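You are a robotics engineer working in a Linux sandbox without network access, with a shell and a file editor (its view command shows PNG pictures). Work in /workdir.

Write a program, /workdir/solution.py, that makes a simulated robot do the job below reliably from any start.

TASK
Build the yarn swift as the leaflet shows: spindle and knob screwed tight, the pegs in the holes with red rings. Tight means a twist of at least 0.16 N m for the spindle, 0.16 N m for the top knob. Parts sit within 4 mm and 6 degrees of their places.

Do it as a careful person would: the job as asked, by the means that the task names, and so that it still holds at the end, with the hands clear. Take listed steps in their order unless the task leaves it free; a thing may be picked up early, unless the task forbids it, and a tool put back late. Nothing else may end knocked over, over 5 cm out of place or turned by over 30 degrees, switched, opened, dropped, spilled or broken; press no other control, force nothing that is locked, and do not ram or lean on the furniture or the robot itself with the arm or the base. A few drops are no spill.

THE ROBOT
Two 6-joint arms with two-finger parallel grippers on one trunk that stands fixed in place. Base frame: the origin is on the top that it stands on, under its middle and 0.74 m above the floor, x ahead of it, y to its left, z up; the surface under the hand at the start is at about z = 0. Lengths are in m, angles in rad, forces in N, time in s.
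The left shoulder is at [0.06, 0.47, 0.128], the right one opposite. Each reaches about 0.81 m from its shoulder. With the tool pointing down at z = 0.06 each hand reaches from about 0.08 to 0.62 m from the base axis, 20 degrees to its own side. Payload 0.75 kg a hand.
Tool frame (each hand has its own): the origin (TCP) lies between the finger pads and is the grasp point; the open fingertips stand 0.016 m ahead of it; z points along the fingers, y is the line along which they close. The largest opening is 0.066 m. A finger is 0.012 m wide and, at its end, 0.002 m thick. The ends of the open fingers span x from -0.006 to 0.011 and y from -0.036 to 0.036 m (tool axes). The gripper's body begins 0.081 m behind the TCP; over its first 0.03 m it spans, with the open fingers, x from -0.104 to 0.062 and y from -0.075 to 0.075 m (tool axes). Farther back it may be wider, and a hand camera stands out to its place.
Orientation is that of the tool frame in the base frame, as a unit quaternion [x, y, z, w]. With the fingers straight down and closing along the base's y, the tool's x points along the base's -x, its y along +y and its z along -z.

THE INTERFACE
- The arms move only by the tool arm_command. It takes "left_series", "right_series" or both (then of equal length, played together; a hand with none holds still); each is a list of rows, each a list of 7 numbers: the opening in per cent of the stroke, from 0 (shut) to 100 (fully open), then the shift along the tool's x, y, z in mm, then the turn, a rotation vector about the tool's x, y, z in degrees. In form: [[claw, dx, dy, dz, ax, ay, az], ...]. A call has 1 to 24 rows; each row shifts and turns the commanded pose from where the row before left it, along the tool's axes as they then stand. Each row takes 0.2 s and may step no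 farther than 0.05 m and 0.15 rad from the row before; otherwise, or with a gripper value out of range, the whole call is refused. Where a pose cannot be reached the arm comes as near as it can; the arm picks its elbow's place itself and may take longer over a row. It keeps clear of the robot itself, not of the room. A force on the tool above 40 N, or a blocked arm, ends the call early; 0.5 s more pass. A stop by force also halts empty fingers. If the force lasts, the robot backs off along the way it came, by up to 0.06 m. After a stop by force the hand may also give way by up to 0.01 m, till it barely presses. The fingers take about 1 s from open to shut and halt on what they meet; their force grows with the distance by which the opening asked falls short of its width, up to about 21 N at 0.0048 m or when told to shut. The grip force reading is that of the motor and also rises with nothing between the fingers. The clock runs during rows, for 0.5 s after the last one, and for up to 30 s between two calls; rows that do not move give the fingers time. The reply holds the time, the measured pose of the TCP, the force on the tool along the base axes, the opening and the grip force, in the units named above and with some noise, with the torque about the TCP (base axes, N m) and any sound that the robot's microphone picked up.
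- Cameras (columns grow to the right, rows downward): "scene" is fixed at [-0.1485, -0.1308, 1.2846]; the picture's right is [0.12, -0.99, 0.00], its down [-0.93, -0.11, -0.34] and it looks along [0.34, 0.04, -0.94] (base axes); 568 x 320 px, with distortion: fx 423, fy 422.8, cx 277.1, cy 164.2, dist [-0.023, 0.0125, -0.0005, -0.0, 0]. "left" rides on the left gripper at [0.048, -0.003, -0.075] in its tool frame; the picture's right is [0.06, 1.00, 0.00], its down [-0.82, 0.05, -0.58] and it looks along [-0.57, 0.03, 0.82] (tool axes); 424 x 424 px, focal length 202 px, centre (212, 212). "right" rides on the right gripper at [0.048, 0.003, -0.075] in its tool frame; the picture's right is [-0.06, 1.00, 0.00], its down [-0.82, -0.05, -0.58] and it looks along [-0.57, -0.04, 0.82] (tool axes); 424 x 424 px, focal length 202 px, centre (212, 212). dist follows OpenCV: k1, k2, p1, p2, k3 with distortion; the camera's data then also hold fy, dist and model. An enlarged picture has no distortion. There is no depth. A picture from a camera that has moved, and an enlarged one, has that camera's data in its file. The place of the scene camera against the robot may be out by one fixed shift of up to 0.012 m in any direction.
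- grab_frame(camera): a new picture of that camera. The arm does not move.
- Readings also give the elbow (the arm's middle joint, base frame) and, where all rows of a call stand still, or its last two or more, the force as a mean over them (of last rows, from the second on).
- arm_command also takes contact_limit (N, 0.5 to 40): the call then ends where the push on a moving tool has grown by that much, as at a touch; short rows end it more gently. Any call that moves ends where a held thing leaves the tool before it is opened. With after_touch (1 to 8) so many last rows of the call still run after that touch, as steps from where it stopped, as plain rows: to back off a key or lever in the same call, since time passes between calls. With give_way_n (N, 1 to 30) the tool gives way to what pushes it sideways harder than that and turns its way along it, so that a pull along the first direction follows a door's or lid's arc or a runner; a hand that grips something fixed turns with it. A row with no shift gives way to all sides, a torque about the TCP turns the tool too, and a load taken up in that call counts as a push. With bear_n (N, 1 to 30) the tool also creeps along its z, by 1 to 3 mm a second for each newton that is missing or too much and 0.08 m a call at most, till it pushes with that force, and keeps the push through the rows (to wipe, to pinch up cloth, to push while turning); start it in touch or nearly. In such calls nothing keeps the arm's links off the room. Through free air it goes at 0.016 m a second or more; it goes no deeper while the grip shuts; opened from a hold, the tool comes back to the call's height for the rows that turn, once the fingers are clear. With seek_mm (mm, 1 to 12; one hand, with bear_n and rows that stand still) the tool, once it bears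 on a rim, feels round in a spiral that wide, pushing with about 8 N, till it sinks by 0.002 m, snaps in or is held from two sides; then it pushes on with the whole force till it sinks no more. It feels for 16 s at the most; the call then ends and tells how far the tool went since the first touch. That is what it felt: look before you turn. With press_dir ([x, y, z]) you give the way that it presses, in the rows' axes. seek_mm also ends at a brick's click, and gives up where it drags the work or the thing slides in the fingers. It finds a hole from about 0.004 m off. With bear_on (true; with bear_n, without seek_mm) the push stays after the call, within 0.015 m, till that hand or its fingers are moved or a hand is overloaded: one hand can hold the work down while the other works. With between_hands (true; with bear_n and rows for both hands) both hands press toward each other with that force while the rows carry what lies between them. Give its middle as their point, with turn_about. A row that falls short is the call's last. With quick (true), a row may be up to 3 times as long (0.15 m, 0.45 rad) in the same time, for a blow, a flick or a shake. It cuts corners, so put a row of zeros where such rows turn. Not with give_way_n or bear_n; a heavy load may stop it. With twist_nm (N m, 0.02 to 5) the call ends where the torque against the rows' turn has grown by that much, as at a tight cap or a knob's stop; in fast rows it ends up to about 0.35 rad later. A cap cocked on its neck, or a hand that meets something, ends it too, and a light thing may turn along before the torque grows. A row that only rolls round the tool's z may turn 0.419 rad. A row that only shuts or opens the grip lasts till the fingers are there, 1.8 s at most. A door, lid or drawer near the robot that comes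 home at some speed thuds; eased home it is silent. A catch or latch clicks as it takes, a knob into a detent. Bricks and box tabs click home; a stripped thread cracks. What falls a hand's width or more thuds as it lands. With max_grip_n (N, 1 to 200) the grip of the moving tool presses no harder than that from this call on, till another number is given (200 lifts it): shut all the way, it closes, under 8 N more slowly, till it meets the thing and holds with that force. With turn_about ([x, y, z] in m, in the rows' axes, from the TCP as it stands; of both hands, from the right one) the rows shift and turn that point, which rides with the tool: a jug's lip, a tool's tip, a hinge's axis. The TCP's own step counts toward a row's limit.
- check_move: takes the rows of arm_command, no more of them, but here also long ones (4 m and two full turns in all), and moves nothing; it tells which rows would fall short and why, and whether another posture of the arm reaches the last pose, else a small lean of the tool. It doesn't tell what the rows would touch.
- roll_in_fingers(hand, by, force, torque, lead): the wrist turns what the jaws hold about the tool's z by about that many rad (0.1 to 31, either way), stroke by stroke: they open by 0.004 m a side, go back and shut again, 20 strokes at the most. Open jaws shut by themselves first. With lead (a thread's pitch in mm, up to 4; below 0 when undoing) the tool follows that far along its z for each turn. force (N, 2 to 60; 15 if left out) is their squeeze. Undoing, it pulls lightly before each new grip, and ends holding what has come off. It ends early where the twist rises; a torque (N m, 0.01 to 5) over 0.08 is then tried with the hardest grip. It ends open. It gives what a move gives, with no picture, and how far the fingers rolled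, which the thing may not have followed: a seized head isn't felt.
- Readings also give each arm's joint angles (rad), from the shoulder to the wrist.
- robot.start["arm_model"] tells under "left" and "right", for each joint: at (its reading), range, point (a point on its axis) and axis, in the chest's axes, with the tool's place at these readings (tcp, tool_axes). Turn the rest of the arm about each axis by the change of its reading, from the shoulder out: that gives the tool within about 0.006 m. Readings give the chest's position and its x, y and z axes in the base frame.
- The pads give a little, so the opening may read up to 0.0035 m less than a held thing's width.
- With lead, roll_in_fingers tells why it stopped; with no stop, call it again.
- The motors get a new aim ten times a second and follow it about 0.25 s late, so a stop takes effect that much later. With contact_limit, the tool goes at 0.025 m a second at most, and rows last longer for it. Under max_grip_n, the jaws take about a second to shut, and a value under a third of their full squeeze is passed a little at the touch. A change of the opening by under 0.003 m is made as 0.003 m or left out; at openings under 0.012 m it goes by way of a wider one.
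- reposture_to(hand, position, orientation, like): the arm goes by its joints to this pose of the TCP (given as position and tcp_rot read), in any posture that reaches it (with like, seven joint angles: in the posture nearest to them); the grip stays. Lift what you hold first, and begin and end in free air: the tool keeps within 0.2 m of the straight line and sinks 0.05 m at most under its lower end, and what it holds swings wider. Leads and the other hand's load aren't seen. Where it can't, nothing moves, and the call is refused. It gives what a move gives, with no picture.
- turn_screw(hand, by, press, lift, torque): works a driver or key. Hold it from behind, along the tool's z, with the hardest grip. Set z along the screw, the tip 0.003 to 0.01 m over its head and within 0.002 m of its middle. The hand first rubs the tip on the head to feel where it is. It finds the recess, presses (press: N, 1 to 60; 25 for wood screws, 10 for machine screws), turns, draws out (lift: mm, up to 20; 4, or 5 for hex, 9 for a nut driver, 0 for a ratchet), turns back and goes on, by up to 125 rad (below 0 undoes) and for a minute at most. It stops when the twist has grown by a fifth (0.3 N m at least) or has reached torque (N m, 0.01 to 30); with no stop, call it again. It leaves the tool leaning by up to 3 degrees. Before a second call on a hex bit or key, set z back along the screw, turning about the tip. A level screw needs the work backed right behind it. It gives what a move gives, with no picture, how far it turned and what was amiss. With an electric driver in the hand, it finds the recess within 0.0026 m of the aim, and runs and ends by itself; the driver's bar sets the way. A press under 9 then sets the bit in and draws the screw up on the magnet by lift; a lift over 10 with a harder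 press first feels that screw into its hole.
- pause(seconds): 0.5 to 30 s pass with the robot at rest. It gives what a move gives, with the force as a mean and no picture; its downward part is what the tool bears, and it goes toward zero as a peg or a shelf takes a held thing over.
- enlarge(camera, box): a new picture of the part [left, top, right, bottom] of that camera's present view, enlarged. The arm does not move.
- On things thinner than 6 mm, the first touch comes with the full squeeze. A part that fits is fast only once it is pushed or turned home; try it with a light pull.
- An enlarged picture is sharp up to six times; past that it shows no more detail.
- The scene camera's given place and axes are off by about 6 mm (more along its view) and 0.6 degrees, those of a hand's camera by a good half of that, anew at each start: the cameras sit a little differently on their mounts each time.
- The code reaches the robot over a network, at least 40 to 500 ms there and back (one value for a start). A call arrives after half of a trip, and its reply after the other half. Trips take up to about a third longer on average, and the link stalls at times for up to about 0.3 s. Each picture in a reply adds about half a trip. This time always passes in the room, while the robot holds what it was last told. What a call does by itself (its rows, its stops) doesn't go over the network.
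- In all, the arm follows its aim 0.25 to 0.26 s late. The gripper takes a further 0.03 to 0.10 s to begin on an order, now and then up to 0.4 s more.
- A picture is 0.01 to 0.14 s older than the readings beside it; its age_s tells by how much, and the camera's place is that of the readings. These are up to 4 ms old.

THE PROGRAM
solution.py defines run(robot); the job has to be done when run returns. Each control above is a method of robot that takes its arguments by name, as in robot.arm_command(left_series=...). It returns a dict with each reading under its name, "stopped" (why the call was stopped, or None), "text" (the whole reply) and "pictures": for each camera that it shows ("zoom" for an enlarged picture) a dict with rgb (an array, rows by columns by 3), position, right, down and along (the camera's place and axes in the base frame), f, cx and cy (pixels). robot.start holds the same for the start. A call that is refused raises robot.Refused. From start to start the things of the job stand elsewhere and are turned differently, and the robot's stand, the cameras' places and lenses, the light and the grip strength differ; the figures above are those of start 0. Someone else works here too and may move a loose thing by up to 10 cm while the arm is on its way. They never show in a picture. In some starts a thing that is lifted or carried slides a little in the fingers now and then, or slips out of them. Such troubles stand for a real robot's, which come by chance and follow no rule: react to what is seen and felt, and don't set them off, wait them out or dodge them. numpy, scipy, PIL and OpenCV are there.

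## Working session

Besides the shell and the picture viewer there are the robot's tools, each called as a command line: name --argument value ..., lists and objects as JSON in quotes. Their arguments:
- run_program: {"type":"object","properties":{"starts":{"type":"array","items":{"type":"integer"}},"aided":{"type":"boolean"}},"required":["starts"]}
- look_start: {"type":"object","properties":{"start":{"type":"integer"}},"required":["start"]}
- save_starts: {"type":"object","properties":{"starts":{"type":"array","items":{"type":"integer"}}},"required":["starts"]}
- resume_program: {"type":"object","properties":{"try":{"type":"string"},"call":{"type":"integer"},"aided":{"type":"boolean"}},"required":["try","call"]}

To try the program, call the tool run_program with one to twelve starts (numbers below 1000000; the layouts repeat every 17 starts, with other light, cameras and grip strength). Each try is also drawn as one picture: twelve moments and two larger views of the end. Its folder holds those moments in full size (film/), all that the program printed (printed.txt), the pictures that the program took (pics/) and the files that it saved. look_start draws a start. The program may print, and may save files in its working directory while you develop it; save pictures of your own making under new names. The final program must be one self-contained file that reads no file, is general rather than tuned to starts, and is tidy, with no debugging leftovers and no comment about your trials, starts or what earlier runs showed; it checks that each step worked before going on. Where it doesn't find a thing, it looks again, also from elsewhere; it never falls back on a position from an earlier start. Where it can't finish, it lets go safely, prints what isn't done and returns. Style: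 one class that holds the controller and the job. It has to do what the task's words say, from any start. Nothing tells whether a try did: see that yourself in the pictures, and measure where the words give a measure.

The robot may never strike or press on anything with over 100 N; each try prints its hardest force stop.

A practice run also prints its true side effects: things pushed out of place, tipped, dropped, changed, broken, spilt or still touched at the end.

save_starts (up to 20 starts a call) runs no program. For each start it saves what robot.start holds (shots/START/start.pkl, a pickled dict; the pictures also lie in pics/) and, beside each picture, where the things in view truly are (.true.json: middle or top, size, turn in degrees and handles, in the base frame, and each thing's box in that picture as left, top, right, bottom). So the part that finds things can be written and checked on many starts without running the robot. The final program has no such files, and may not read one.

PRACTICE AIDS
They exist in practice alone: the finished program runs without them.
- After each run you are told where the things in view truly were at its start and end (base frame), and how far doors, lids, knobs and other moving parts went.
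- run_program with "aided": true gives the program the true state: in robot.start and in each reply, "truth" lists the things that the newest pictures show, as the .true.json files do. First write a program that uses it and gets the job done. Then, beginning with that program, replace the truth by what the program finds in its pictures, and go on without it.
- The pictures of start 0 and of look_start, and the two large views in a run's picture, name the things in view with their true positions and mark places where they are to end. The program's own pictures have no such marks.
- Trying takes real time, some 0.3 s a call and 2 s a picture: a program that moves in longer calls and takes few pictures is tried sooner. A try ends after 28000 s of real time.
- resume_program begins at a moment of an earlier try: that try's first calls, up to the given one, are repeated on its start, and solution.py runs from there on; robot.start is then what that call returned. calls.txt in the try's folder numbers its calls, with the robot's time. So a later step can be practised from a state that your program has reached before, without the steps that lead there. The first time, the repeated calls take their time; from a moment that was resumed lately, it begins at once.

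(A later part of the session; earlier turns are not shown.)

```bash
cd /workdir && cat src/b_shapes.py src/i_run.py
```

```text
# --------------------------------------------------------------- the parts

def ring_points(centre, radius, count):
    angles = (np.arange(count) + 0.5) * 2 * np.pi / count
    radial = np.c_[np.cos(angles), np.sin(angles), np.zeros(count)]
    return np.asarray(centre) + radius * radial, np.cross(UP, radial)


def line_points(start, end, spacing):
    count = max(2, int(np.linalg.norm(end - start) / spacing))
    points = start + np.outer((np.arange(count) + 0.5) / count, end - start)
    return points, np.tile(unit(end - start), (count, 1))


def turned(colour, profile, columns, bore=0.0, marks=(), smooth=()):
    """A round part from its outline (radius, z) and the circles marked on it, all in mm.

    The corners of the outline that are listed as smooth show only where they stand against the background."""
    profile, bore = np.array(profile) * MM, bore * MM
    circles = [ring_points([0, 0, z], r, int(np.clip(r / MM * 3, 16, 90)))
               for r, z in [*profile, *np.reshape(marks, (-1, 2)) * MM]]

    def inside(points):
        radius = np.hypot(points[..., 0], points[..., 1]) + 0.1 * MM
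        return (radius < np.interp(points[..., 2], profile[:, 1], profile[:, 0], -1, -1)) & (radius > bore)

    def edges(eye):
        found = list(circles)
        for index in smooth:
            points, tangents = circles[index]
            free = ~inside(points + 4 * MM * unit(points - eye))
            found[index] = points[free], tangents[free]
        for (r0, z0), (r1, z1) in zip(profile, profile[1:]):
            grazing = (r0 + (r1 - r0) * (eye[2] - z0) / max(z1 - z0, 1e-9)) / np.hypot(*eye[:2])
            if z1 - z0 > MM and abs(grazing) < 1:
                for angle in np.arctan2(eye[1], eye[0]) + np.array([-1, 1]) * np.arccos(grazing):
                    radial = np.array([np.cos(angle), np.sin(angle), 0])
                    found.append(line_points(r0 * radial + z0 * UP, r1 * radial + z1 * UP, 1.5 * MM))
        return [np.vstack(item) for item in zip(*found)]

    height = profile[-1, 1]
    skin = [ring_points([0, 0, z * MM], r * MM, max(8, int(r / 2.3)))[0] for r, low, high in columns
            for z in np.linspace(low, high, 2 + int((high - low) / 15))]
    return Record(colour=colour, inside=inside, edges=edges, round=True, skin=np.vstack(skin),
                  middle=height / 2 * UP, size=np.hypot(height / 2, profile[:, 0].max()),
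                  blocks=lambda pose: [column(pose, r * MM, (low * MM, high * MM)) for r, low, high in columns])


def plank(colour, length, width, height, holes=(), notch=None):
    """A flat part that lies along x, with holes (x, radius) and a notch (from z, to z), all in mm."""
    x, y, z = length / 2 * MM, width / 2 * MM, height * MM
    holes = np.reshape(holes, (-1, 2)) * MM
    low, high = np.array(notch or (0, 0)) * MM
    half = 15.5 * MM if notch else 0
    floor, mouth = (low, high) if low else (high, low)
    outline = [(-x, z - mouth), (-x, mouth), (-half, mouth), (-half, floor)][:4 if notch else 2] if notch \
        else [(-x, 0), (-x, z)]
    outline += [(-a, b) for a, b in outline[::-1]]
    lines = [((a, side, b), (c, side, d)) for (a, b), (c, d) in zip(outline, np.roll(outline, 1, 0))
             for side in (-y, y)] + [((a, -y, b), (a, y, b)) for a, b in outline]
    found = [line_points(np.array(a), np.array(b), max(2 * MM, abs(a[0] - b[0]) / 40)) for a, b in lines]
    for at, radius in holes:
        faces = (floor, z - mouth) if notch and at == 0 else (0, z)
        found += [ring_points([at, 0, face], radius, 24 if at == 0 else 12) for face in faces]
    found = [np.vstack(item) for item in zip(*found)]

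    def inside(points):
        along, across, up = np.abs(points[..., 0]), np.abs(points[..., 1]), points[..., 2]
        solid = (along < x) & (across < y) & (up > 0) & (up < z) & ~((along < half) & (up > low) & (up < high))
        for at, radius in holes:
            solid &= np.hypot(points[..., 0] - at, across) > radius + 0.1 * MM
        return solid

    skin = np.array(list(itertools.product(np.linspace(-x, x, int(length / 14)), (-y, y), (0, z))))
    return Record(colour=colour, inside=inside, edges=lambda eye: found, round=False, skin=skin,
                  middle=z / 2 * UP, size=np.hypot(x, y),
                  blocks=lambda pose: [block(pose, (-x, x), (-y, y), (0, z))])


def joined(things):
    """One shape, in the axes of the first, for things that are fixed to each other."""
    parts = [(thing.shape, invert(things[0].pose) @ thing.pose) for thing in things]

    def edges(eye):
        found = [(pose, *shape.edges(carry(invert(pose), eye))) for shape, pose in parts]
        return (np.vstack([carry(pose, points) for pose, points, _ in found]),
                np.vstack([tangents @ pose[:3, :3].T for pose, _, tangents in found]))

    return Record(edges=edges, middle=things[0].shape.middle,
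                  inside=lambda points: np.any([shape.inside(carry(invert(pose), points)) for shape, pose in parts], 0))


ARMS = ("pale arm", "dark arm")
FOOT_TOP = 34 * MM
PEG_HOLES = [side * at * MM for side in (-1, 1) for at in (120, 150, 180)]
ARM_HOLES = [(0, 5.3)] + [(at / MM, 4.7) for at in PEG_HOLES]
SHAPES = {
    "foot": turned("pale", [(75, 0), (75, 27), (67, 34)], [(75, 0, 34)], marks=[(8, 34), (4, 34)], smooth=(0, 1, 2)),
    "spindle": turned("brown", [(3, 0), (4, 1.5), (4, 10.3), (14.5, 10.3), (14.5, 31.5), (5, 31.5), (5, 59), (4, 59),
                                (4, 67.5), (3, 69)], [(4, 0, 10), (15, 10, 32), (5, 32, 69)]),
    "washer": turned("white", [(16, 0.8), (16, 6.8), (15, 8)], [(16, 0, 8)], 5.5, [(5.5, 7), (6, 8)]),
    "pale arm": plank("pale", 400, 30, 18, ARM_HOLES, (9, 18)),
    "dark arm": plank("brown", 400, 30, 18, ARM_HOLES, (0, 9)),
    "knob": turned("red", [(14.45, 1), (14.7, 16.9), (11.7, 22.5)], [(15, 0, 24)], marks=[(4.2, 1), (14.7, 11.8)],
                   smooth=(1,)),
    "peg": turned("pale", [(4.75, 0), (4.75, 16), (8, 16), (8, 88), (10.4, 93.7), (10.4, 100), (6, 106)],
                  [(5, 0, 16), (8, 16, 88), (10.5, 88, 106)]),
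    "rack": plank("pale", 150, 60, 24),
}


def resting(name, height, tilt=0.0):
    """The part's pose with its middle at this height (mm) over the origin, tipped by tilt (degrees) about x."""
    return shift(0, 0, height * MM) @ turn("x", tilt * DEG) @ shift(*-SHAPES[name].middle)


def leaning(name, tilt, slope=0.0):
    """The part's pose with its lowest point on the table, tipped by tilt about x and by slope about y (degrees)."""
    pose = turn("y", slope * DEG) @ resting(name, 0, tilt)
    return shift(0, 0, -carry(pose, SHAPES[name].skin)[:, 2].min()) @ pose


ARM_RESTS = [(21, 0), (9, 0), (27, 90), (27, -90), (15, 90), (15, -90), (18, 30), (18, -30), (21, 180), (9, 180)]
RESTS = {name: [resting(name, *rest) for rest in rests] for name, rests in {
    "foot": [(17, 0)], "rack": [(12, 0)], "pale arm": ARM_RESTS, "dark arm": ARM_RESTS,
    "peg": [(61, 0), (9, 88)], "spindle": [(14.5, 90), (12, 104), (18, 76), (34.5, 0)],
    "knob": [(11.25, 0), (11.25, 180), (14.5, 90), (14.5, 120)], "washer": [(4, 0), (16, 90)]}.items()}
# How a part may lie after a fall: on top of a rack or the foot, or leaning on something.
ARM_LEANS = [(tilt, side * slope) for tilt in (0, 90) for slope in (3, 6, 10, 15, 22) for side in (-1, 1)]
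ODD_RESTS = {name: [shift(0, 0, floor) @ leaning(name, tilt) for floor in (24 * MM, FOOT_TOP) for tilt in tilts]
             + [leaning(name, *lean) for lean in leans] for name, (tilts, leans) in {
    "pale arm": ((0, 90), ARM_LEANS), "dark arm": ((0, 90), ARM_LEANS),
    "peg": ((88,), [(tilt,) for tilt in (20, 45, 60, 75, 105, 120, 135)]),
    "spindle": ((0, 76, 90, 104), [(tilt,) for tilt in (35, 55, 125, 145)]),
    "knob": ((0, 90, 180), [(45,), (145,)]), "washer": ((0,), [(25,), (50,), (70,)])}.items()}


def grips(width, place, pitches, ahead=0.0, rolls=(0,), final=True, cost=0.0):
    """Tool poses in a part's axes that hold its point place (mm) this far ahead of the TCP, at several pitches."""
    return [Record(width=width * MM, final=final, cost=cost + 0.006 * abs(pitch) * final,
                   tool=shift(*np.array(place) * MM) @ turn("x", roll * DEG) @ turn("y", (180 - pitch) * DEG)
                   @ shift(-FINGERTIP[0] * (pitch != 0), 0, -(ahead + 4 * abs(np.sin(2 * pitch * DEG))) * MM))
            for pitch in pitches for roll in rolls]


ARM_GRIPS = (grips(30, (32, 0, 9), (0, -12, 12, -25, 25, -38), 10)
             + grips(18, (45, 0, 9), (0, -20, 20, -35), 9, (90, -90), False)
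             + grips(30, (45, 0, 9), (0, -20, 20, -35), 10, (180,), False))
GRIPS = {
    "spindle": grips(29, (0, 0, 21), (0,), 13) + grips(29, (0, 0, 17), (90, -90, 108, -108, 125, -125), 5, final=False)
    + grips(10, (0, 0, 49), (90, -90, 65, -65), 8, final=False, cost=1.0),
    "washer": grips(32, (0, 0, 4.5), (0, -12, 12, -24, 24, -36, 36, -48, 48), 13),
    "pale arm": ARM_GRIPS,
    "dark arm": ARM_GRIPS,
    "knob": grips(29, (0, 0, 12), (0,), 9.5) + grips(29, (0, 0, 12), (-15, 15, -30, 30, -45, 45, 90, -90), 6, final=False)
    + grips(29, (0, 0, 9), (180, 155, -155), 10, final=False),
    "peg": grips(21, (0, 0, 97), (0, -12, 15, 30, 42), 4) + grips(16, (0, 0, 58), (55, -70, -90), 9, cost=0.4)
    + grips(16, (0, 0, 58), (90,), 9, final=False),
}
# Where the fingertips may press on a large thing to drag it, from its middle.
PRESS_SPOTS = {"foot": np.vstack([ring_points([0, 0, 0], radius, 16)[0] for radius in (0.04, 0.06)]),
               "peg": np.outer([0, -0.025, 0.025], UP),
               **dict.fromkeys(ARMS, np.outer([-0.19, -0.15, -0.1, -0.06, -0.025, 0.025, 0.06, 0.1, 0.15, 0.19], (1, 0, 0)))}


def seat(height, depth, nose=0.0, yaw=0.0):
    """Where a part sits on the foot (a peg: on its hole), how deep it goes on, and how high its leading end is; in mm."""
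    return Record(place=shift(0, 0, height * MM) @ turn("z", yaw), depth=depth * MM, nose=nose * MM * UP)


SEATS = {"spindle": seat(24, 10), "washer": seat(56, 37), "pale arm": seat(64, 29), "dark arm": seat(64, 20, 9, np.pi / 2),
         "knob": seat(83, 10), "peg": seat(2, 16)}
STROKE = 5.2  # how far the wrist rolls in one stroke
LEAD = 1.25 * MM / (2 * np.pi)  # how far a screw sinks for each radian
MOST_SINK = 4.8 * MM  # in one stroke, so that the fingertips stay off what lies under the screw
TIGHT = 0.22  # N m beyond the torque that is read while a screw runs free
RUNNING_PRESS = 4  # N
# How far the command is moved for each N that is read too much: sideways, and upward per square metre of reach.
SIDE_GIVE, GIVE = 0.3 * MM, 4.5 * MM
SCREWS = ("spindle", "knob")
ROCKING = (0, -2 * DEG, 2 * DEG)  # how an arm may tilt on the spindle

    def recover(self):
        """Bring both hands into free air after a step that went wrong."""
        for hand in sorted(SIDES, key=lambda hand: bool(self.held[hand])):
            thing, room = self.held[hand], self.room_test(hand)
            if thing and not self.built(thing):
                for _ in range(4):
                    now, above = (room(joints_for(hand, shift(*up * UP) @ self.tool(hand))) for up in (0, 20 * MM))
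                    if now < 14 * MM and above > now - 3 * MM:
                        self.relax(hand)
                        self.slide(hand, 20 * MM * UP)
                continue
            gap = self.claw[hand] / 100 * FULL_GAP
            if self.gap(hand) > gap + 3 * MM:  # the fingers are shut on something that is to stay
                gap = self.gap(hand) + OPENING
            if room(self.joints(hand)) < 12 * MM:
                self.back_off(hand, gap)
            self.set_gap(hand, gap)

    def empty_hands(self):
        for thing in list(self.held.values()):
            if thing and not self.built(thing):
                self.relay(thing, self.picks(thing))

    def build(self):
        """Take the steps in turn, each again if it goes wrong. Returns those that are not done."""
        failures = []
        for _ in range(STEPS_AT_MOST):
            steps = self.steps_left()
            if not steps or failures.count(steps[0][0]) >= ATTEMPTS:
                break
            words, method, arguments = steps[0]
            try:
                if self.swift:
                    self.review()
                if failures.count(words) in (3, 6):
                    self.empty_hands()
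                method(*arguments)
                failures, self.mishaps = [other for other in failures if other != words], []
            except Exception as trouble:
                print(f"While {words}: {trouble}")
                self.note("TROUBLE", trouble)
                failures.append(words)
                self.mishaps += [self.journey] if self.journey else []
                with contextlib.suppress(Trouble, self.robot.Refused):
                    self.recover()
        return [words for words, _, _ in self.steps_left()]

    def let_go(self):
        """Put down what the hands still hold and take them away."""
        with contextlib.suppress(Trouble, self.robot.Refused):
            self.empty_hands()
        for hand in SIDES:
            with contextlib.suppress(Trouble, self.robot.Refused):
                if self.held[hand]:
                    self.lower(hand, 0.0)
                    self.back_off(hand, FULL_GAP)
                self.park(hand)


def run(robot):
    builder = SwiftBuilder(robot)
    left = builder.build()
    if left:
        builder.let_go()
    print("Not done: " + "; ".join(left) if left else "The swift is built.")
```

```bash
cd /workdir && cat src/d_motion.py
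```

```text
# ----------------------------------------------------------------- the job

class Trouble(Exception):
    """A step did not go as planned."""


# Tool poses for the survey: x, y, z in cm; yaw, pitch and roll in degrees.
SURVEY = {
    "right": [(25, -50, 25, -80, -5, 0), (33, -44, 24, -20, -10, 15), (22, -38, 24, 10, 15, 0),
              (22, -22, 24, 0, 10, -20), (36, -22, 22, -35, -10, 10), (38, -19, 19, -70, -35, -20),
              (35, -17, 20, -60, 50, -40), (28, -6, 19, -15, 20, 0), (37, -22, 20, 50, 50, 15),
              (33, -10, 21, 50, -10, -15), (35, -25, 24, 85, -10, 20), (35, -18, 22, 90, -45, 35),
              (39, -4, 25, 180, -50, 10), (27, -18, 24, 165, -5, 0), (34, -44, 25, 150, -15, -10)],
    "left": [(27, 33, 25, 55, -15, 0), (36, 26, 24, 0, -5, -15), (21, 25, 24, -25, 10, 0),
             (21, 10, 22, 0, 10, 20), (36, 13, 22, 20, -10, -10), (37, -6, 19, 60, -30, 30),
             (38, -7, 29, 20, 40, 30), (29, 1, 18, 0, 15, 0), (32, 5, 20, -50, -10, 15),
             (35, 22, 24, -80, 0, -20), (39, 4, 26, -130, 15, -35), (27, 12, 23, -150, -5, 0),
             (28, 16, 23, -140, -15, -40), (34, 33, 25, -135, -10, 10)],
}
TABLE = np.array([[-0.02, -0.7], [0.7, 0.5]])
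# What the hands keep off before the survey (anything low, and the leaflet), and what the survey does not show.
FIRST_GUESS = [block(np.eye(4), (-1, 1), (-1, 1), (0, 0.13)), block(np.eye(4), (0.48, 1), (-1, 1), (0, 0.27))]
UNSEEN = [block(np.eye(4), (0.43, 1), (0.4, 1), (0, 0.28)), block(np.eye(4), (0, 1), (0.5, 1), (0, 0.05))]
SURVEYS_AT_MOST = 8
STEPS_AT_MOST = 60  # with those that go wrong
ATTEMPTS = 9  # at each step
TRAVEL_ROOM = 18 * MM
OPENING = 16 * MM  # how much wider than a part the fingers are opened
# For picks in ever tighter places: that opening, the least room round the hand, and the fingers' leans in degrees.
LEEWAYS = [(OPENING, 3 * MM, (0,)), (9 * MM, 2 * MM, (0,)), (13 * MM, 2 * MM, (-12, 12)), (8 * MM, -MM, (0, -8, 8)),
           (10 * MM, -MM, (-17, 17))]
STANDOFF = 60 * MM  # how far from a part the hand stops for a last look
HOVER = 40 * MM  # and how high over its place
# Where a part is sought in the fingers (mm along the tool's x and z, degrees about its y).
SLIPS = [(0, 0, 0), (3, 0, 0), (-3, 0, 0), (0, 4, 0), (0, -4, 0), (0, 0, 7), (0, 0, -7), (0, 8, 0), (0, 0, 15), (0, 0, -15)]
SWINGS = [(x, z, pitch) for pitch in range(-96, 97, 12) for x, z in ((0, 0), (0, 6), (-4, 3), (4, 3), (0, 12))]
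WIGGLES = [(0.8 * MM, 0), (1.5 * MM, 0), (3 * MM, 4), (4.5 * MM, 4), (6 * MM, 4)]  # radius and petals


def new_thing(name):
    return Record(name=name, shape=SHAPES[name], pose=None, in_tool=None, grip=None, rack=None, place=np.eye(4),
                  tight=False, hint=None, sightings=[], misses=[])


class SwiftBuilder:
    """The controller of both arms and the job that they do."""

    def __init__(self, robot):
        self.robot = robot
        self.state = robot.start
        self.random = np.random.default_rng(0)
        self.offset = {hand: np.zeros(6) for hand in SIDES}  # true joint angles less their readings
        self.sag = {hand: np.zeros(6) for hand in SIDES}  # commands less the readings, friction aside
        self.command = {hand: self.reading(hand) for hand in SIDES}
        self.command_known = dict.fromkeys(SIDES, False)
        self.aim = {hand: self.joints(hand) for hand in SIDES}  # the joint angles last wanted
        self.lead = {hand: np.zeros(6) for hand in SIDES}  # what was added to them against friction
        self.claw = dict.fromkeys(SIDES, 100.0)
        self.told_mount = {hand: invert(self.reading(hand)) @ self.told_camera(robot.start["pictures"][hand])
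                           for hand in SIDES}
        self.mount = dict(self.told_mount)
        self.lens = robot.start["pictures"]
        self.table = dict.fromkeys(SIDES)  # the table's colour in each camera
        self.bare = np.zeros(np.ceil((TABLE[1] - TABLE[0]) / CELL).astype(int))  # how often each spot was seen bare
        self.drags = {hand: [0.08] for hand in SIDES}  # torques read while a screw ran free
        self.journey = None  # the hand that travelled last, and its goal
        self.mishaps = []  # the journeys that ended in trouble during this step
        self.holes = {}  # the places of the pegs, by arm and end
        self.surveys = 0
        self.first_survey = []
        self.finished = False
        self.held = dict.fromkeys(SIDES)
        self.foot = new_thing("foot")
        self.racks = [new_thing("rack") for _ in range(2)]
        self.parts = {name: new_thing(name) for name in ("pale arm", "dark arm", "spindle", "knob", "washer")}
        self.pegs = [new_thing("peg") for _ in range(4)]
        self.things = []  # those whose place is known
        self.swift = []  # those that are built in, in their order
        self.furniture = list(FIRST_GUESS)

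    def note(self, *words):
        pass

    # ---- readings

    def reading(self, hand):
        pose = shift(*self.state[f"{hand}_position"])
        pose[:3, :3] = Rotation.from_quat(self.state[f"{hand}_tcp_rot"]).as_matrix()
        return pose

    def joints(self, hand):
        return joints_for(hand, self.reading(hand)) + self.offset[hand]

    def tool(self, hand):
        return forward(hand, self.joints(hand))

    def gap(self, hand):
        return self.state[f"{hand}_finger_gap"]

    def push(self, hand):
        return self.state[f"{hand}_force"][2]

    def torque(self, hand):
        return self.state[f"{hand}_ft_torque"][2]

    def balls(self, hand):
        return arm_balls(hand, self.joints(hand), self.gap(hand))[0]

    # ---- commands

    def update(self, reply):
        self.state = reply
        for hand, thing in self.held.items():
            if thing and self.gap(hand) < thing.grip.width / 2 - MM:
                self.held[hand] = None
                thing.pose = shift(*carry(thing.pose, thing.shape.middle)[:2], 0) @ turn("z", yaw_of(thing.pose)) \
                    @ RESTS[thing.name][0]
                raise Trouble(f"the {thing.name} slipped out of the {hand} hand")
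            if thing:
                thing.pose = self.tool(hand) @ thing.in_tool

    def rows_for(self, hand, poses):
        steps = [step_of(invert(a) @ b) for a, b in zip([self.command[hand], *poses], poses)]
        return [[self.claw[hand], *np.round(np.r_[step[:3] / MM, step[3:] / DEG], 5).tolist()] for step in steps]

    def play(self, hand, poses, **options):
        """Command the poses in turn. Returns why the arm stopped early, or None."""
        for first in range(0, len(poses), 24):
            batch = poses[first:first + 24]
            self.state = self.robot.arm_command(**{f"{hand}_series": self.rows_for(hand, batch)}, **options)
            stop = self.state["stopped"] or ("out of reach" if "out of reach" in self.state["text"] else None)
            self.command[hand] = batch[-1]
            if stop:
                self.note("stop", hand, stop[:150])
                self.command[hand], self.aim[hand] = self.reading(hand), self.joints(hand)
                self.command_known[hand] = "now the measured one" in stop
                row = re.search(r"row (\d+).*on the row's line", stop)
                if row:
                    end = batch[int(row.group(1)) - 1]
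                    along = unit(batch[-1][:3, 3] - batch[max(int(row.group(1)) - 4, 0)][:3, 3])
                    behind = along * (along @ (self.command[hand] - end)[:3, 3])
                    self.command[hand] = shift(*behind) @ end
            self.update(self.state)
            if stop:
                return stop
        return None

    def commands_for(self, hand, path):
        """Command poses for a path of true joint angles, in steps that a row allows."""
        poses, last = [], joints_for(hand, self.command[hand])
        for q in path:
            q = q - self.offset[hand] + self.sag[hand]
            step = step_of(invert(forward(hand, last)) @ forward(hand, q))
            count = 1 + int(max(np.linalg.norm(step[:3]) / 0.045, np.linalg.norm(step[3:]) / 0.14))
            poses += [forward(hand, between) for between in np.linspace(last, q, count + 1)[1:]]
            last = q
        return poses

    def follow(self, hand, path, **options):
        return self.play(hand, self.commands_for(hand, path), **options)

    def set_gap(self, hand, gap):
        claw = float(np.clip(100 * gap / FULL_GAP, 0, 100))
        if claw != self.claw[hand]:
            self.claw[hand] = claw
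            self.play(hand, [self.command[hand]])

    def pin_command(self, hand):
        """After a stop the commanded pose is only roughly known: set it anew, in free air."""
        if not self.command_known[hand]:
            pose = self.command[hand]
            try:
                self.update(self.robot.reposture_to(
                    hand=hand, position=pose[:3, 3].tolist(), like=self.state[f"{hand}_joint angles"],
                    orientation=Rotation.from_matrix(pose[:3, :3]).as_quat().tolist()))
            except self.robot.Refused:
                return
            self.command_known[hand] = True

    # ---- keeping clear

    def obstacles(self, without=()):
        things = [thing for thing in self.things if not any(thing is other for other in without)]
        return robot_blocks() + self.furniture + [item for thing in things for item in thing.shape.blocks(thing.pose)]

    def room_test(self, hand, gap=None, without=None, floor=0.02):
        """A function that gives the least distance from anything at given joint angles.

        With a gap it is for planning: the hand counts as empty, and the other arm as out of the way."""
        load = self.held[hand] if gap is None else None
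        blocks = self.obstacles([load, without]) + [block(np.eye(4), (-1, 1), (-1, 1), (-1, floor))]
        other = self.balls(OTHER[hand]) if gap is None else None

        def room(q):
            balls, tool = arm_balls(hand, q, self.gap(hand) if gap is None else gap)
            least = np.inf
            if load:
                skin = np.c_[carry(tool @ load.in_tool, load.shape.skin), np.zeros(len(load.shape.skin))]
                least = ball_distance(skin, balls[-9:])
                balls = np.vstack([balls, skin])
            if other is not None:
                least = min(least, ball_distance(balls, other))
            return min(least, (distances(blocks, balls[:, :3]) - balls[:, 3]).min())
        return room

    def within_range(self, hand, pose, spare=0.0):
        """The joint angles for pose, or None where the arm can't take it."""
        q = joints_for(hand, pose)
        low, high = joint_range(hand)
        read = q - self.offset[hand]
        return q if (read > low + spare).all() and (read < high - spare).all() else None

    def route(self, hand, goal, margin):
        """Joint angles to pass through so that the arm and its load keep this far from everything, or None."""
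        start, room = self.joints(hand), self.room_test(hand)
        ends = [(q, room(q) - 3 * MM) for q in (start, goal)]
        low, high = joint_range(hand) + self.offset[hand]

        def free(a, b):
            count = 2 + int(np.abs((b - a) * (1, 1, 1, 0.6, 0.6, 0.4)).sum() / 0.04)
            for q in self.random.permutation(np.linspace(a, b, count)):
                if room(q) < min(margin, *(need + 1.5 * margin * np.abs(q - end).max() for end, need in ends)):
                    return False
            return True

        def shifted(q, way):
            return np.clip(joints_for(hand, shift(*way) @ forward(hand, q)), low, high)

        if free(start, goal):
            return [goal]
        trees = [[[start]], [[goal]]]
        for attempt in range(300):
            near, far = trees[attempt % 2], trees[1 - attempt % 2]
            if attempt < 8:
                q = shifted(near[0][0], 0.04 * (1 + attempt // 2) * UP)
            elif attempt > 40 and attempt % 3 == 0:
                way = self.random.normal(size=3) * (0.06, 0.06, 0.01) if len(near) < 4 else self.random.uniform(0, 0.15) * UP
                q = shifted(near[self.random.integers(len(near))][-1], way)
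            else:
                q = shifted(start + self.random.uniform() * (goal - start), self.random.uniform(0, 0.2) * UP)
                q = np.clip(q + self.random.normal(size=6) * (0.2, 0.1, 0.1, 0.2, 0.2, 0.6), low, high)
            nearest = [sorted(tree, key=lambda branch: np.abs(branch[-1] - q).sum())[:3] for tree in (near, far)]
            branch = next((branch + [q] for branch in nearest[0] if free(branch[-1], q)), None)
            if branch:
                near.append(branch)
                rest = next((rest for rest in nearest[1] if free(rest[-1], q)), None)
                if rest:
                    path = (branch + rest[::-1])[::1 if attempt % 2 == 0 else -1]
                    for index in range(len(path) - 2, 0, -1):
                        if free(path[index - 1], path[index + 1]):
                            del path[index]
                    return path[1:]
        return None

    # ---- moving

    def travel(self, hand, goal):
        """Go to the joint angles goal through free air."""
        if goal is None or self.room_test(hand, floor=0)(goal) < MM:
            raise Trouble(f"the {hand} arm can't get to its goal")
        self.journey = hand, goal
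        self.pin_command(hand)
        corners = self.route(hand, goal, TRAVEL_ROOM) or self.route(hand, goal, TRAVEL_ROOM / 3)
        if not corners:
            raise Trouble(f"no free way for the {hand} arm")
        corners, path = [self.joints(hand)] + corners, []
        for a, b in zip(corners, corners[1:]):
            probes = [forward(hand, q) for q in np.linspace(a, b, 9)]
            steps = np.array([step_of(invert(p) @ r) for p, r in zip(probes, probes[1:])])
            rows = 8 * max(np.linalg.norm(steps[:, :3], axis=1).max() / 0.035,
                           np.linalg.norm(steps[:, 3:], axis=1).max() / 0.135)
            pace = np.r_[0.4, np.ones(int(np.ceil(max(rows - 1.2, 0)))), 0.6, 0.25]
            path += [a + (b - a) * share for share in np.cumsum(pace) / pace.sum()]
        stop = self.follow(hand, path)
        if stop:
            raise Trouble(f"the {hand} arm was stopped on its way: {stop}")
        moved = np.clip((corners[-1] - corners[-2]) / 0.02, -1, 1)
        self.sag[hand] += 0.7 * (goal - self.joints(hand) - FRICTION * moved)
        self.aim[hand], self.lead[hand] = self.joints(hand), FRICTION * moved

    def land(self, hand, pose, point=(0, 0, 0), away=UP, within=1.2 * MM):
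        """Come to rest at pose, always from the same side, till the tool's point is within this of its line."""
        room = self.room_test(hand)
        for attempt in range(9):
            wanted = shift(*away * (6 * MM if attempt == 0 and within < MM else 0)) @ pose
            goal = joints_for(hand, wanted)
            back = joints_for(hand, shift(*0.012 * away) @ wanted) - goal
            backs = [np.sign(back + 1e-3 * SIDES[hand]) * np.maximum(np.abs(back), least) * (side, 1, 1, 1, 1, 1)
                     for least in (0.032, 0.02) for side in (1, -1)]
            back = max(backs, key=lambda back: min(room(goal + back), 4 * MM))
            self.aim[hand], self.lead[hand] = goal, -FRICTION * np.sign(back)
            path = [goal + self.lead[hand] + back * share for share in (1, 1, 0.7, 0.45, 0.25, 0.1, 0, 0)]
            stop = self.follow(hand, path)
            if stop:
                raise Trouble(f"the {hand} arm was stopped near its goal: {stop}")
            miss = carry(self.tool(hand), point) - carry(pose, point)
            self.note("  land", miss / MM)
            if max(np.linalg.norm(np.cross(miss, away)), 0.4 * abs(miss @ away)) < within * (1 + 0.1 * attempt):
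                return
            if self.push(hand) > 10 and miss[2] > 1.5 * MM:
                raise Trouble(f"the {hand} hand met something near its goal")
            self.sag[hand] += max(0.9 / (1 + attempt), 0.3) * (goal - self.joints(hand))

    def trace(self, hand, poses, **options):
        """Pass through the tool poses, leading each joint against its friction."""
        path = []
        for pose in poses:
            q = joints_for(hand, pose)
            self.lead[hand] = np.clip(15 * (q - self.aim[hand]), -FRICTION, FRICTION)
            self.aim[hand] = q
            path.append(q + self.lead[hand])
        return self.follow(hand, path, **options)

    def slide(self, hand, way, step=6 * MM, **options):
        """Shift the tool along a straight line, by this much in each row."""
        start, count = forward(hand, self.aim[hand]), int(np.ceil(np.linalg.norm(way) / step))
        return self.trace(hand, [shift(*way * (index + 1) / count) @ start for index in range(count)], **options)

    def relax(self, hand):
        """Stop pressing: command the place where the tool is."""
        self.aim[hand], self.lead[hand] = self.joints(hand), np.zeros(6)
        self.follow(hand, [self.aim[hand]])

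    def park(self, hand):
        room = self.room_test(hand)
        goals = [joints_for(hand, pointing([x, 0.54 * SIDES[hand], 0.28], yaw * DEG)) for x in (0.27, 0.35) for yaw in (0, 90, -90)]
        if all(np.abs(goal - self.joints(hand)).max() > 0.1 for goal in goals):
            self.travel(hand, max(goals, key=lambda goal: min(room(goal), TRAVEL_ROOM)))

    # ---- looking

    @staticmethod
    def told_camera(shot):
        pose = shift(*shot["position"])
        pose[:3, :3] = Rotation.from_matrix(np.transpose([shot["right"], shot["down"], shot["along"]])).as_matrix()
        return pose

    def place_camera(self, picture):
        """Give the picture its true camera pose and that of the tool."""
        read = joints_for(picture.hand, picture.told @ invert(self.told_mount[picture.hand]))
        picture.tool = forward(picture.hand, read + self.offset[picture.hand])
        picture.camera = picture.tool @ self.mount[picture.hand]

    def photograph(self, hand, point=None, radius=0.0):
        """A picture by this hand's camera, enlarged to the ball of radius round point if that is given."""
        whole = self.lens[hand]
        if point is None:
            shot = self.robot.grab_frame(camera=hand)["pictures"][hand]
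        else:
            view = Record(camera=self.tool(hand) @ self.mount[hand], f=whole["f"], centre=(whole["cx"], whole["cy"]))
            place, depth = project(view, point)
            side = whole["rgb"].shape[0]
            half = int(np.clip(1.15 * whole["f"] * radius / max(depth, 0.02), side / 12 + 1, side / 2))
            left, top = np.clip(place - half, 0, side - 2 * half).astype(int).tolist()
            shot = self.robot.enlarge(camera=hand, box=[left, top, left + 2 * half, top + 2 * half])["pictures"]["zoom"]
        picture = Record(hand=hand, rgb=np.asarray(shot["rgb"]), f=shot["f"], told=self.told_camera(shot),
                         centre=np.array([shot["cx"], shot["cy"]]) - 0.5,
                         robot=np.vstack([self.balls(side) for side in SIDES]), table=self.table[hand])
        picture.tone = tone_of(picture.rgb)
        self.place_camera(picture)
        return picture

    def survey(self):
        """Pictures of the whole table by the hands that are empty."""
        pictures = []
        self.surveys += 1
        for hand in SIDES:
            if self.held[hand]:
                continue
            self.park(OTHER[hand])
            self.set_gap(hand, FULL_GAP)
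            for x, y, z, yaw, pitch, roll in SURVEY[hand]:
                pose = pointing(np.array([x, y, z]) / 100, yaw * DEG, pitch * DEG) @ turn("x", roll * DEG)
                q = self.within_range(hand, pose)
                if q is not None and self.room_test(hand)(q) > TRAVEL_ROOM:
                    self.travel(hand, q)
                    pictures.append(self.photograph(hand))
                    pictures[-1].mount = invert(self.reading(hand)) @ pictures[-1].told
        return pictures

    def calibrate(self, pictures):
        """Fit the joints' offsets and the cameras' mounts so that the pictures agree. Returns the points seen."""
        for hand in SIDES:
            steps = [step_of(invert(self.told_mount[hand]) @ item.mount) for item in pictures if item.hand == hand]
            self.told_mount[hand] = self.told_mount[hand] @ nudge(np.mean(steps, 0))
        matches = match_pictures(pictures)
        spread = np.repeat([0.04, 0.004, 0.006], [6, 3, 3])

        def misses(values):
            for hand, own in zip(SIDES, values.reshape(2, -1) * spread):
                self.offset[hand], self.mount[hand] = own[:6], self.told_mount[hand] @ nudge(own[6:])
            for picture in pictures:
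                self.place_camera(picture)
            return meet(np.array([picture.camera for picture in pictures]), matches)

        values = np.zeros(24)
        for scale in (50e-3, 25e-3, 12e-3, 6e-3, 3e-3, 2e-3, 2e-3, 2e-3):
            miss = misses(values)[3]
            slopes = np.array([(misses(values + 1e-4 * axis)[3] - miss) / 1e-4 for axis in np.eye(24)])
            weights = min(1, 300 / max(len(miss), 1)) / (scale**2 + miss**2)
            values -= np.linalg.solve(slopes * weights @ slopes.T + np.eye(24), slopes @ (weights * miss) + values)
        points, _, sine, miss = misses(values)
        good = np.abs(miss) < 3e-3
        self.note("calibration", len(pictures), len(miss), good.sum(), (values.reshape(2, -1) * spread / MM).round(1))
        if good.sum() < 100:
            raise Trouble("the pictures show too little to calibrate the arms")
        return points[good & (sine > 0.25)]

    def go_to_view(self, hand, point, distance, without=(), unlike=(), slant=30 * DEG):
        """Bring the camera to where it sees point, from a direction unlike the given ones. Returns that direction."""
        now, room, options = self.joints(hand), self.room_test(hand), []
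        aim = np.array([-np.sin(10 * DEG), 0, np.cos(10 * DEG)])
        for away, yaw, pitch in itertools.product((1, 0.8, 1.35, 1.8), range(0, 360, 15), (-45, -30, -10, 10, 25, 40, 55)):
            pose = pointing(point, yaw * DEG, pitch * DEG) @ shift(*-(self.mount[hand][:3, 3] + away * distance * aim))
            q = self.within_range(hand, pose, 0.03)
            sight = pose[:3, :3] @ aim
            if q is not None and all(sight @ other < np.cos(38 * DEG) for other in unlike):
                cost = 0.5 * np.abs(q - now).max() + 3 * abs(away - 1) + 3 * abs(np.arccos(-sight[2]) - slant)
                options.append((cost, q, sight, away * distance))
        blocks, other = self.obstacles([*without, self.held[hand]]), self.balls(OTHER[hand])
        for _, q, sight, length in sorted(options, key=lambda option: option[0]):
            line = np.c_[point - np.outer(np.linspace(0.015, length, 30), sight), np.zeros(30)]
            if min(distances(blocks, line[:, :3]).min(), ball_distance(line, other)) > 4 * MM \
                    and room(q) > TRAVEL_ROOM + 5 * MM:
                self.travel(hand, q)
                return sight
        return None
```

```bash
cd /workdir && cat src/f_plan.py src/g_handle.py
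```

```text
    # ---- planning

    def posture_cost(self, hand, tool):
        """How awkward the tool pose is for the arm; infinite out of its range."""
        q = self.within_range(hand, tool, 0.01)
        if q is None:
            return np.inf
        low, high = joint_range(hand) + self.offset[hand]
        cramped = 0.4 * np.exp(-np.minimum(q - low, high - q) / 0.08).sum() + np.exp((low[2] - q[2]) / 0.15)
        shunned = sum(np.exp(-((q - goal)**2).sum() / 0.2) for side, goal in self.mishaps if side == hand)
        return cramped + shunned + 0.1 * abs(q[3]) + 0.03 * abs(q[5])

    def best_grasp(self, hand, thing, pose, grip, rise, screwing=False, leeway=LEEWAYS[0]):
        """The best way for this hand to have this grip on the thing at pose and to lift it by rise, or None."""
        opening, margin, leans = leeway
        pads, gap, options = grip.tool @ shift(0, 0, 8 * MM), grip.width + opening, []
        hold = invert(thing.in_tool) if self.held[hand] is thing and grip is thing.grip and not screwing else grip.tool
        for angle, lean in itertools.product(range(0, 360, 15 if thing.shape.round else 180), leans):
            spin = turn("z", angle * DEG) @ pads @ turn("x", lean * DEG) @ invert(pads)
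            tool = pose @ spin @ hold
            cost = grip.cost + 0.5 * (1 + tool[2, 2]) + max(self.posture_cost(hand, shift(*up * UP) @ tool) for up in (0, rise))
            if screwing and cost < np.inf:
                cost += abs(joints_for(hand, tool)[5] + STROKE / 2)
            options.append((cost, spin, tool))
        floor = min(carry(pose, thing.shape.skin)[:, 2].min(), 5 * MM) - 6 * MM
        best, room = None, None
        for cost, spin, tool in sorted(options, key=lambda option: option[0]):
            if cost >= (best.cost if best else np.inf):
                break
            room = room or self.room_test(hand, gap, thing, floor)
            stations = [tool, shift(0, 0, rise) @ tool, tool @ shift(0, 0, -STANDOFF), tool @ shift(0, 0, -STANDOFF / 2)]
            if screwing:
                stations += [tool @ turn("z", roll - joints_for(hand, tool)[5]) for roll in np.linspace(-1, 1, 7) * STROKE / 2]
            least = np.inf
            for station in stations:
                q = self.within_range(hand, station, 0.01) if least >= margin else None
                least = -1 if q is None else min(least, room(q))
            if least >= margin:
                tips = tool_balls(tool, gap)[:, :3]
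                cost += 4 * MM / max(least, MM + least / 2) + 0.3 * (~self.is_bare(tips[tips[:, 2] < 13 * MM])).sum()
                if not best or cost < best.cost:
                    best = Record(cost=cost, hand=hand, grip=grip, spin=spin, gap=gap)
        return best

    def headroom(self, thing):
        """How far, up to 0.1 m, the thing can be lifted straight up."""
        skin, blocks = carry(thing.pose, thing.shape.skin), self.obstacles([thing])
        least = min(distances(blocks, skin).min() - 2 * MM, 10 * MM)
        return next((rise for rise in np.arange(10, 100, 5) * MM if distances(blocks, skin + (rise + 5 * MM) * UP).min() < least), 0.1)

    def grip_choices(self, thing):
        """Each hand with each of the thing's grips, and with the one that it has on it."""
        choices = list(itertools.product(SIDES, GRIPS[thing.name]))
        own = self.holder(thing) and all(grip is not thing.grip for _, grip in choices)
        return choices + [(self.holder(thing), thing.grip)] * bool(own)

    def grasps(self, thing, pose, leeway=LEEWAYS[0]):
        found = [self.best_grasp(hand, thing, pose, grip, 35 * MM, False, leeway) for hand, grip in self.grip_choices(thing)]
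        return sorted(filter(None, found), key=lambda grasp: grasp.cost)

    def picks(self, thing):
        """The grasps that the thing can be taken with, or the one that it is held with."""
        if self.holder(thing):
            return [Record(cost=0.0, hand=self.holder(thing), grip=thing.grip)]
        return next(filter(None, (self.grasps(thing, thing.pose, leeway) for leeway in LEEWAYS)), [])

    def puts(self, thing, pose):
        """The grasps with which the thing can be built in at pose."""
        found = [self.best_grasp(hand, thing, pose, grip, SEATS[thing.name].depth + HOVER, thing.name in SCREWS)
                 for hand, grip in self.grip_choices(thing) if grip.final]
        return sorted(filter(None, found), key=lambda grasp: grasp.cost)

    def meeting(self, thing, pick, put):
        """Where one hand can pass the thing to the other: the giver's joint angles and the taker's spin, or None."""
        def sweep(tool, width):
            return np.vstack([tool_balls(tool, width)] + [tool_balls(tool @ shift(0, 0, -back), width + OPENING)
                                                          for back in (0, 0.015, 0.03, 0.05)])

        giving = sweep(pick.grip.tool, pick.grip.width)
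        spins = [turn("z", spin * DEG) for spin in range(0, 360, 45 if thing.shape.round else 180)]
        spins = [(spin, ball_distance(giving, sweep(spin @ put.grip.tool, put.grip.width))) for spin in spins]
        spins = [(spin, room) for spin, room in spins if room > 2 * MM]
        random, options = np.random.default_rng(0), []
        for _ in range(1500 if spins else 0):
            *point, yaw, pitch, roll = random.uniform((0.22, -0.15, 0.17, -np.pi, 0, -np.pi), (0.4, 0.15, 0.27, np.pi, 1.6, np.pi))
            giver = pointing(point, yaw, pitch) @ turn("z", roll)
            cost = self.posture_cost(pick.hand, giver) + self.posture_cost(pick.hand, giver @ shift(0, 0, -STANDOFF))
            for spin, room in spins if cost < np.inf else ():
                taker = giver @ invert(pick.grip.tool) @ spin @ put.grip.tool
                more = self.posture_cost(put.hand, taker) + self.posture_cost(put.hand, taker @ shift(0, 0, -STANDOFF))
                options.append((cost + more + 4 * MM / room + giver[2, 2] + taker[2, 2] + 3 * point[2], giver, taker, spin))
        blocks = self.obstacles([thing])
        for cost, giver, taker, spin in sorted(options, key=lambda option: option[0])[:40]:
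            arms = [(hand, joints_for(hand, tool @ shift(0, 0, -back)))
                    for hand, tool in ((pick.hand, giver), (put.hand, taker)) for back in (0, STANDOFF)]
            first, second = (arm_balls(*arms[index], FULL_GAP)[0][-14:] for index in (0, 2))
            skin = carry(giver @ invert(pick.grip.tool), thing.shape.skin)
            if cost < np.inf and min(self.room_test(hand, FULL_GAP, thing)(q) for hand, q in arms) > 0.025 \
                    and min(ball_distance(first, second), distances(blocks, skin).min(), skin[:, 2].min() - 0.03) > 0.025:
                return Record(q=arms[0][1], spin=spin)
        return None

    def best_way(self, thing, picks, puts):
        """The best pair of a pick and a put, by one hand or with a handover, or None."""
        pairs = [(pick.cost + put.cost + 1.5 * (pick.hand != put.hand), pick, put) for pick in picks for put in puts
                 if pick.hand != put.hand and thing.name != "washer" or pick.hand == put.hand and pick.grip is put.grip]
        for index, (cost, pick, put) in enumerate(sorted(pairs, key=lambda pair: pair[0])):
            meeting = self.meeting(thing, pick, put) if pick.hand != put.hand and index < 30 else None
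            if meeting or pick.hand == put.hand:
                return Record(cost=cost, pick=pick, put=put, meeting=meeting)
        return None

    def free_spots(self, thing, keep_off):
        """Poses in which the thing could lie on the bare table, the nearest first."""
        shape = thing.shape
        rest = resting(thing.name, *{"spindle": (14.5, 90), "peg": (9, 88)}.get(thing.name, (shape.middle[2] / MM,)))
        skin = carry(rest, shape.skin)
        round_it = np.vstack([skin + [x, y, 0] for x in (-0.02, 0, 0.02) for y in (-0.02, 0, 0.02)])
        blocks, spots = self.obstacles([thing]) + list(keep_off), []
        yaws = range(0, 1 if thing.name in ("washer", "knob") else 180, 15)
        for x, y, yaw in itertools.product(np.arange(0.14, 0.5, 0.02), np.arange(-0.56, 0.44, 0.02), yaws):
            place = shift(x, y, 0) @ turn("z", yaw * DEG)
            if self.is_bare(place[:3, 3]) and self.is_bare(carry(place, round_it)).all():
                room = distances(blocks, carry(place, skin)).min()
                if room > 0.025:
                    far = np.linalg.norm(place[:2, 3] - thing.pose[:2, 3]) + np.linalg.norm(place[:2, 3] - self.foot.pose[:2, 3])
                    spots.append((far + 0.008 / room, place @ rest))
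        spots = sorted(spots, key=lambda spot: spot[0])
        while spots:
            yield spots[0][1]
            spots = [spot for spot in spots if np.linalg.norm(spot[1][:2] - spots[0][1][:2]) > 0.05]

    def cross_yaw(self):
        """The way to lay the pale arm so that both arms lie clear and every part can be brought to its place."""
        arms = [self.parts["pale arm"], self.parts["dark arm"]]
        blocks, options = self.obstacles([self.foot, *self.parts.values()]), []
        for yaw in np.arange(0, 180, 4) * DEG:
            seats = [shift(*self.foot.pose[:3, 3]) @ turn("z", yaw) @ SEATS[arm.name].place for arm in arms]
            skin = np.vstack([carry(seat, arms[0].shape.skin) for seat in seats])
            room = min(distances(blocks, skin + height * UP).min() for height in (0, 0.03, 0.06))
            if room > 6 * MM:
                options.append((0.03 / min(room, 0.06), yaw, seats))
        best = (np.inf, None)
        for cost, yaw, seats in sorted(options, key=lambda option: option[0])[:30]:
            with self.supposing(arms):
                for thing, seat in zip(arms, seats):
                    if cost < best[0]:
                        cost += self.effort(thing, seat)
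                        thing.pose = seat
                if cost < best[0] and self.known(self.parts["knob"]):
                    cost += 0.5 * min([pick.cost for pick in self.picks(self.parts["knob"])] + [40])
                for seat, side in itertools.product(seats, (-1, 1)):
                    hole = seat @ shift(side * 0.15, 0, 0) @ SEATS["peg"].place
                    if cost < best[0]:
                        cost += 0.5 * min([put.cost for put in self.puts(self.pegs[0], hole)] + [40])
            best = min(best, (cost, yaw), key=lambda item: item[0])
        self.note("cross", best)
        if best[1] is None:
            raise Trouble("the arms have no room on the foot")
        return best[1]

    @contextlib.contextmanager
    def supposing(self, things, way=(0, 0, 0)):
        """Within this, the things are shifted by way and their poses may be changed on trial."""
        poses = [thing.pose for thing in things]
        for thing in things:
            thing.pose = shift(*way) @ thing.pose
        try:
            yield
        finally:
            for thing, pose in zip(things, poses):
                thing.pose = pose

    def effort(self, thing, pose):
        """Roughly how hard it is to bring the thing to pose."""
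        picks, puts = self.picks(thing) if self.known(thing) else [], self.puts(thing, pose)
        costs = [pick.cost + put.cost + 2.5 * (pick.hand != put.hand or pick.grip is not put.grip)
                 for pick in picks for put in puts]
        return min(costs + [put.cost + 20 for put in puts] + [100]) + 4 * (bool(picks) and self.headroom(thing) < 0.1)

    def can_screw(self, margin):
        """Whether the screws can be turned with the foot where it is, and anywhere within margin of that."""
        places = [shift(x, y, 0) @ self.foot.pose for x, y in margin * np.array([(-1, 0), (1, 0), (0, -1), (0, 1)])]
        return all(any(all(self.best_grasp(hand, self.parts[name], foot @ SEATS[name].place, GRIPS[name][0], 10 * MM + HOVER, True)
                           for foot in places) for hand in SIDES) for name in SCREWS if not self.parts[name].tight)

    def best_press(self, group, way):
        """The best hand, and its pose with the shut fingertips on the first thing of the group, to drag that by way."""
        thing, ahead, options = group[0], unit(way), []
        for offset in PRESS_SPOTS.get(thing.name, np.zeros((1, 3))) @ thing.pose[:3, :3].T:
            line = carry(thing.pose, thing.shape.middle) + offset + np.outer(np.arange(60, -20, -1) * MM, UP)
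            spot = line[(distances(thing.shape.blocks(thing.pose), line) < 0).argmax()]
            astray = np.linalg.norm(offset[:2] - ahead[:2] * max(offset @ ahead, 0))
            for hand, yaw, pitch in itertools.product(SIDES, range(0, 360, 30), (0, 20, 35, 50)):
                if astray < 0.02 + 0.04 * thing.shape.round:
                    tool = pointing(spot, yaw * DEG, pitch * DEG) @ shift(*-FINGERTIP)
                    cost = self.posture_cost(hand, tool) + self.posture_cost(hand, shift(*way) @ tool)
                    options.append((cost + 30 * astray + 0.02 * pitch, hand, tool))

        def clear(hand, tool, share):
            with self.supposing(group, share * way):
                qs = [self.within_range(hand, shift(*share * way + high * UP) @ tool) for high in (0, STANDOFF)]
                return all(q is not None and self.room_test(hand, 0, thing, -0.01)(q) > 4 * MM for q in qs)

        return next(((hand, tool) for cost, hand, tool in sorted(options, key=lambda option: option[0])
                     if cost < np.inf and all(clear(hand, tool, share) for share in (0, 1, 0.5))), None)

    def best_drag(self, group, suits):
        """How to drag the group of things to the nearest place that suits: the hand, its pose and the way, or None."""
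        blocks, own = self.obstacles(group), group[0].shape.blocks(group[0].pose)
        skin = np.vstack([carry(thing.pose, thing.shape.skin) for thing in group])
        least = min(distances(blocks, skin).min() - 3 * MM, 3 * MM)
        for length, angle in itertools.product((0.025, 0.04, 0.06, 0.09, 0.13, 0.2, 0.3), np.arange(0, 360, 15) * DEG):
            way = length * np.array([np.cos(angle + yaw_of(group[0].pose)), np.sin(angle + yaw_of(group[0].pose)), 0])
            swept = np.vstack([skin + share * way for share in np.linspace(0.2, 1, 5)])
            unseen = ~self.is_bare(swept) & (swept[:, 2] < 0.02) & (distances(own, swept) > 0.015)
            if distances(blocks, swept).min() > least and unseen.mean() < 0.03:
                with self.supposing(group, way):
                    suited = suits()
                press = suited and self.best_press(group, way)
                if press:
                    return *press, way
        return None

    # ---- handling

    def last_look(self, hand, thing):
        """The thing's pose as this hand's camera sees it now."""
        picture = self.photograph(hand, carry(thing.pose, thing.shape.middle), min(thing.shape.size, 0.06) + 0.012)
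        pose, score = grade([picture], thing.shape, thing.pose, self.blocks_of([thing]), 3)
        self.note("last look", thing.name, round(score, 2), step_of(invert(thing.pose) @ pose) / ([MM] * 3 + [DEG] * 3))
        if score < DIM:
            raise Trouble(f"the {thing.name} is no longer where it was")
        return pose

    def reach_in(self, hand, tool):
        """Bring the open fingers to the pose tool, along its z axis."""
        self.land(hand, tool @ shift(0, 0, -34 * MM), FINGERTIP, -tool[:3, 2])
        self.advance(hand, tool)

    def advance(self, hand, tool):
        ahead = tool[:3, 2]
        for _ in range(3):
            short = (tool - self.tool(hand))[:3, 3] @ ahead
            if abs(short) < 1.3 * MM or self.slide(hand, short * ahead, contact_limit=12):
                break
            if self.push(hand) > 9:
                self.relax(hand)
                break
        self.note("reached", (invert(tool) @ self.tool(hand))[:3, 3] / MM)
        if (tool - self.tool(hand))[:3, 3] @ ahead > 4 * MM:
            raise Trouble(f"the {hand} fingers met something")

    def close_on(self, hand, thing, pose, grip):
        """Shut the fingers on the thing at pose and check that they have it."""
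        gap = self.gap(hand)
        self.set_gap(hand, 0)
        self.note("gap", thing.name, self.gap(hand) / MM)
        if not -4 * MM < self.gap(hand) - grip.width < 2.5 * MM:
            self.set_gap(hand, gap)
            raise Trouble(f"the {hand} fingers missed the {thing.name}")
        miss = (invert(self.tool(hand)) @ pose @ grip.tool)[:3, 3]
        self.held = {side: None if other is thing else other for side, other in self.held.items()}
        self.held[hand] = thing
        thing.grip, thing.in_tool, thing.rack = grip, shift(miss[0], 0, miss[2]) @ invert(grip.tool), None
        self.update(self.state)

    def grasp(self, thing, plan, spin):
        hand, grip = plan.hand, plan.grip
        self.set_gap(hand, plan.gap)
        self.travel(hand, joints_for(hand, thing.pose @ spin @ grip.tool @ shift(0, 0, -STANDOFF)))
        pose = self.last_look(hand, thing) @ spin
        self.reach_in(hand, pose @ grip.tool)
        self.close_on(hand, thing, pose, grip)

    def back_off(self, hand, gap):
        """Open the fingers and draw them back."""
        self.relax(hand)
        self.held[hand] = None
        self.set_gap(hand, gap)
        self.slide(hand, -STANDOFF * self.tool(hand)[:3, 2], 10 * MM)

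    def inspect(self, hand):
        """Measure how the thing lies in the fingers. One that has swung round counts as held in a new way."""
        thing, best, quality = self.held[hand], None, 0.0
        spread = (4 * MM, MM, 4 * MM, 0.06 if thing.name == "peg" else 0.01, 0.08, 0.01)
        for slips, beyond in ((SLIPS, 0.01), (SWINGS, 0.035)):
            if quality < 0.5:
                picture = self.photograph(hand, carry(thing.pose, thing.shape.middle), min(thing.shape.size, 0.05) + beyond)
                pads = picture.tool @ shift(0, 0, 8 * MM)
                for x, z, pitch in slips:
                    guess = pads @ shift(x * MM, 0, z * MM) @ turn("y", pitch * DEG) @ shift(0, 0, -8 * MM) @ thing.in_tool
                    pose, score = fit([picture], thing.shape, guess, spread, frame=pads)
                    if score > quality + 0.03:
                        best, quality = invert(picture.tool) @ pose, score
                    if quality > PLAIN:
                        break
        if quality < FAIR:
            raise Trouble(f"the {thing.name} can't be made out in the fingers")
        slip = step_of(best @ thing.grip.tool)
        self.note("in hand", thing.name, round(quality, 2), slip / ([MM] * 3 + [DEG] * 3))
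        thing.in_tool = best
        self.update(self.state)
        if abs(slip[4]) > 11 * DEG:
            final = thing.grip.final and thing.name not in SCREWS
            thing.grip = Record(width=thing.grip.width, final=final, cost=0.0, tool=invert(best))
            raise Trouble(f"the {thing.name} swung round in the fingers")

    def pick_up(self, thing, pick):
        self.park(OTHER[pick.hand])
        rise = min(self.headroom(thing), 35 * MM)
        self.grasp(thing, pick, pick.spin)
        self.slide(pick.hand, rise * UP)
        self.inspect(pick.hand)

    def hand_over(self, thing, way):
        giver, taker = way.pick.hand, way.put.hand
        self.travel(giver, way.meeting.q)
        self.inspect(giver)
        self.grasp(thing, way.put, way.meeting.spin)
        self.back_off(giver, way.pick.grip.width + OPENING)
        self.park(giver)
        self.inspect(taker)

    def carry_along(self, thing, way):
        """Get the thing into the hand that is to put it down."""
        if not self.holder(thing):
            self.pick_up(thing, way.pick)
        if way.meeting:
            self.hand_over(thing, way)

    def holder(self, thing):
        return next((hand for hand in SIDES if self.held[hand] is thing), None)

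    def lower(self, hand, level, press=4 * MM):
        """Lower the held thing till it bears on something. Returns how far its origin then is above level."""
        while True:
            high = self.held[hand].pose[2, 3] - level
            lag = (self.tool(hand) - forward(hand, self.aim[hand]))[2, 3]
            bears = lag > press and self.push(hand) > 4 or lag > 0 and self.push(hand) > 14 or lag > 16 * MM
            if bears or high < -8 * MM or self.slide(hand, -max(press + 2 * MM - lag, 2.9 * MM) * UP, 3 * MM):
                return high

    def put_down(self, hand, pose):
        thing = self.held[hand]
        tool = pose @ invert(thing.in_tool)
        self.travel(hand, joints_for(hand, shift(0, 0, 30 * MM) @ tool))
        self.trace(hand, [shift(0, 0, height * MM) @ tool for height in (24, 18, 12, 8)])
        self.lower(hand, pose[2, 3], 2.5 * MM)
        self.back_off(hand, thing.grip.width + OPENING)
```

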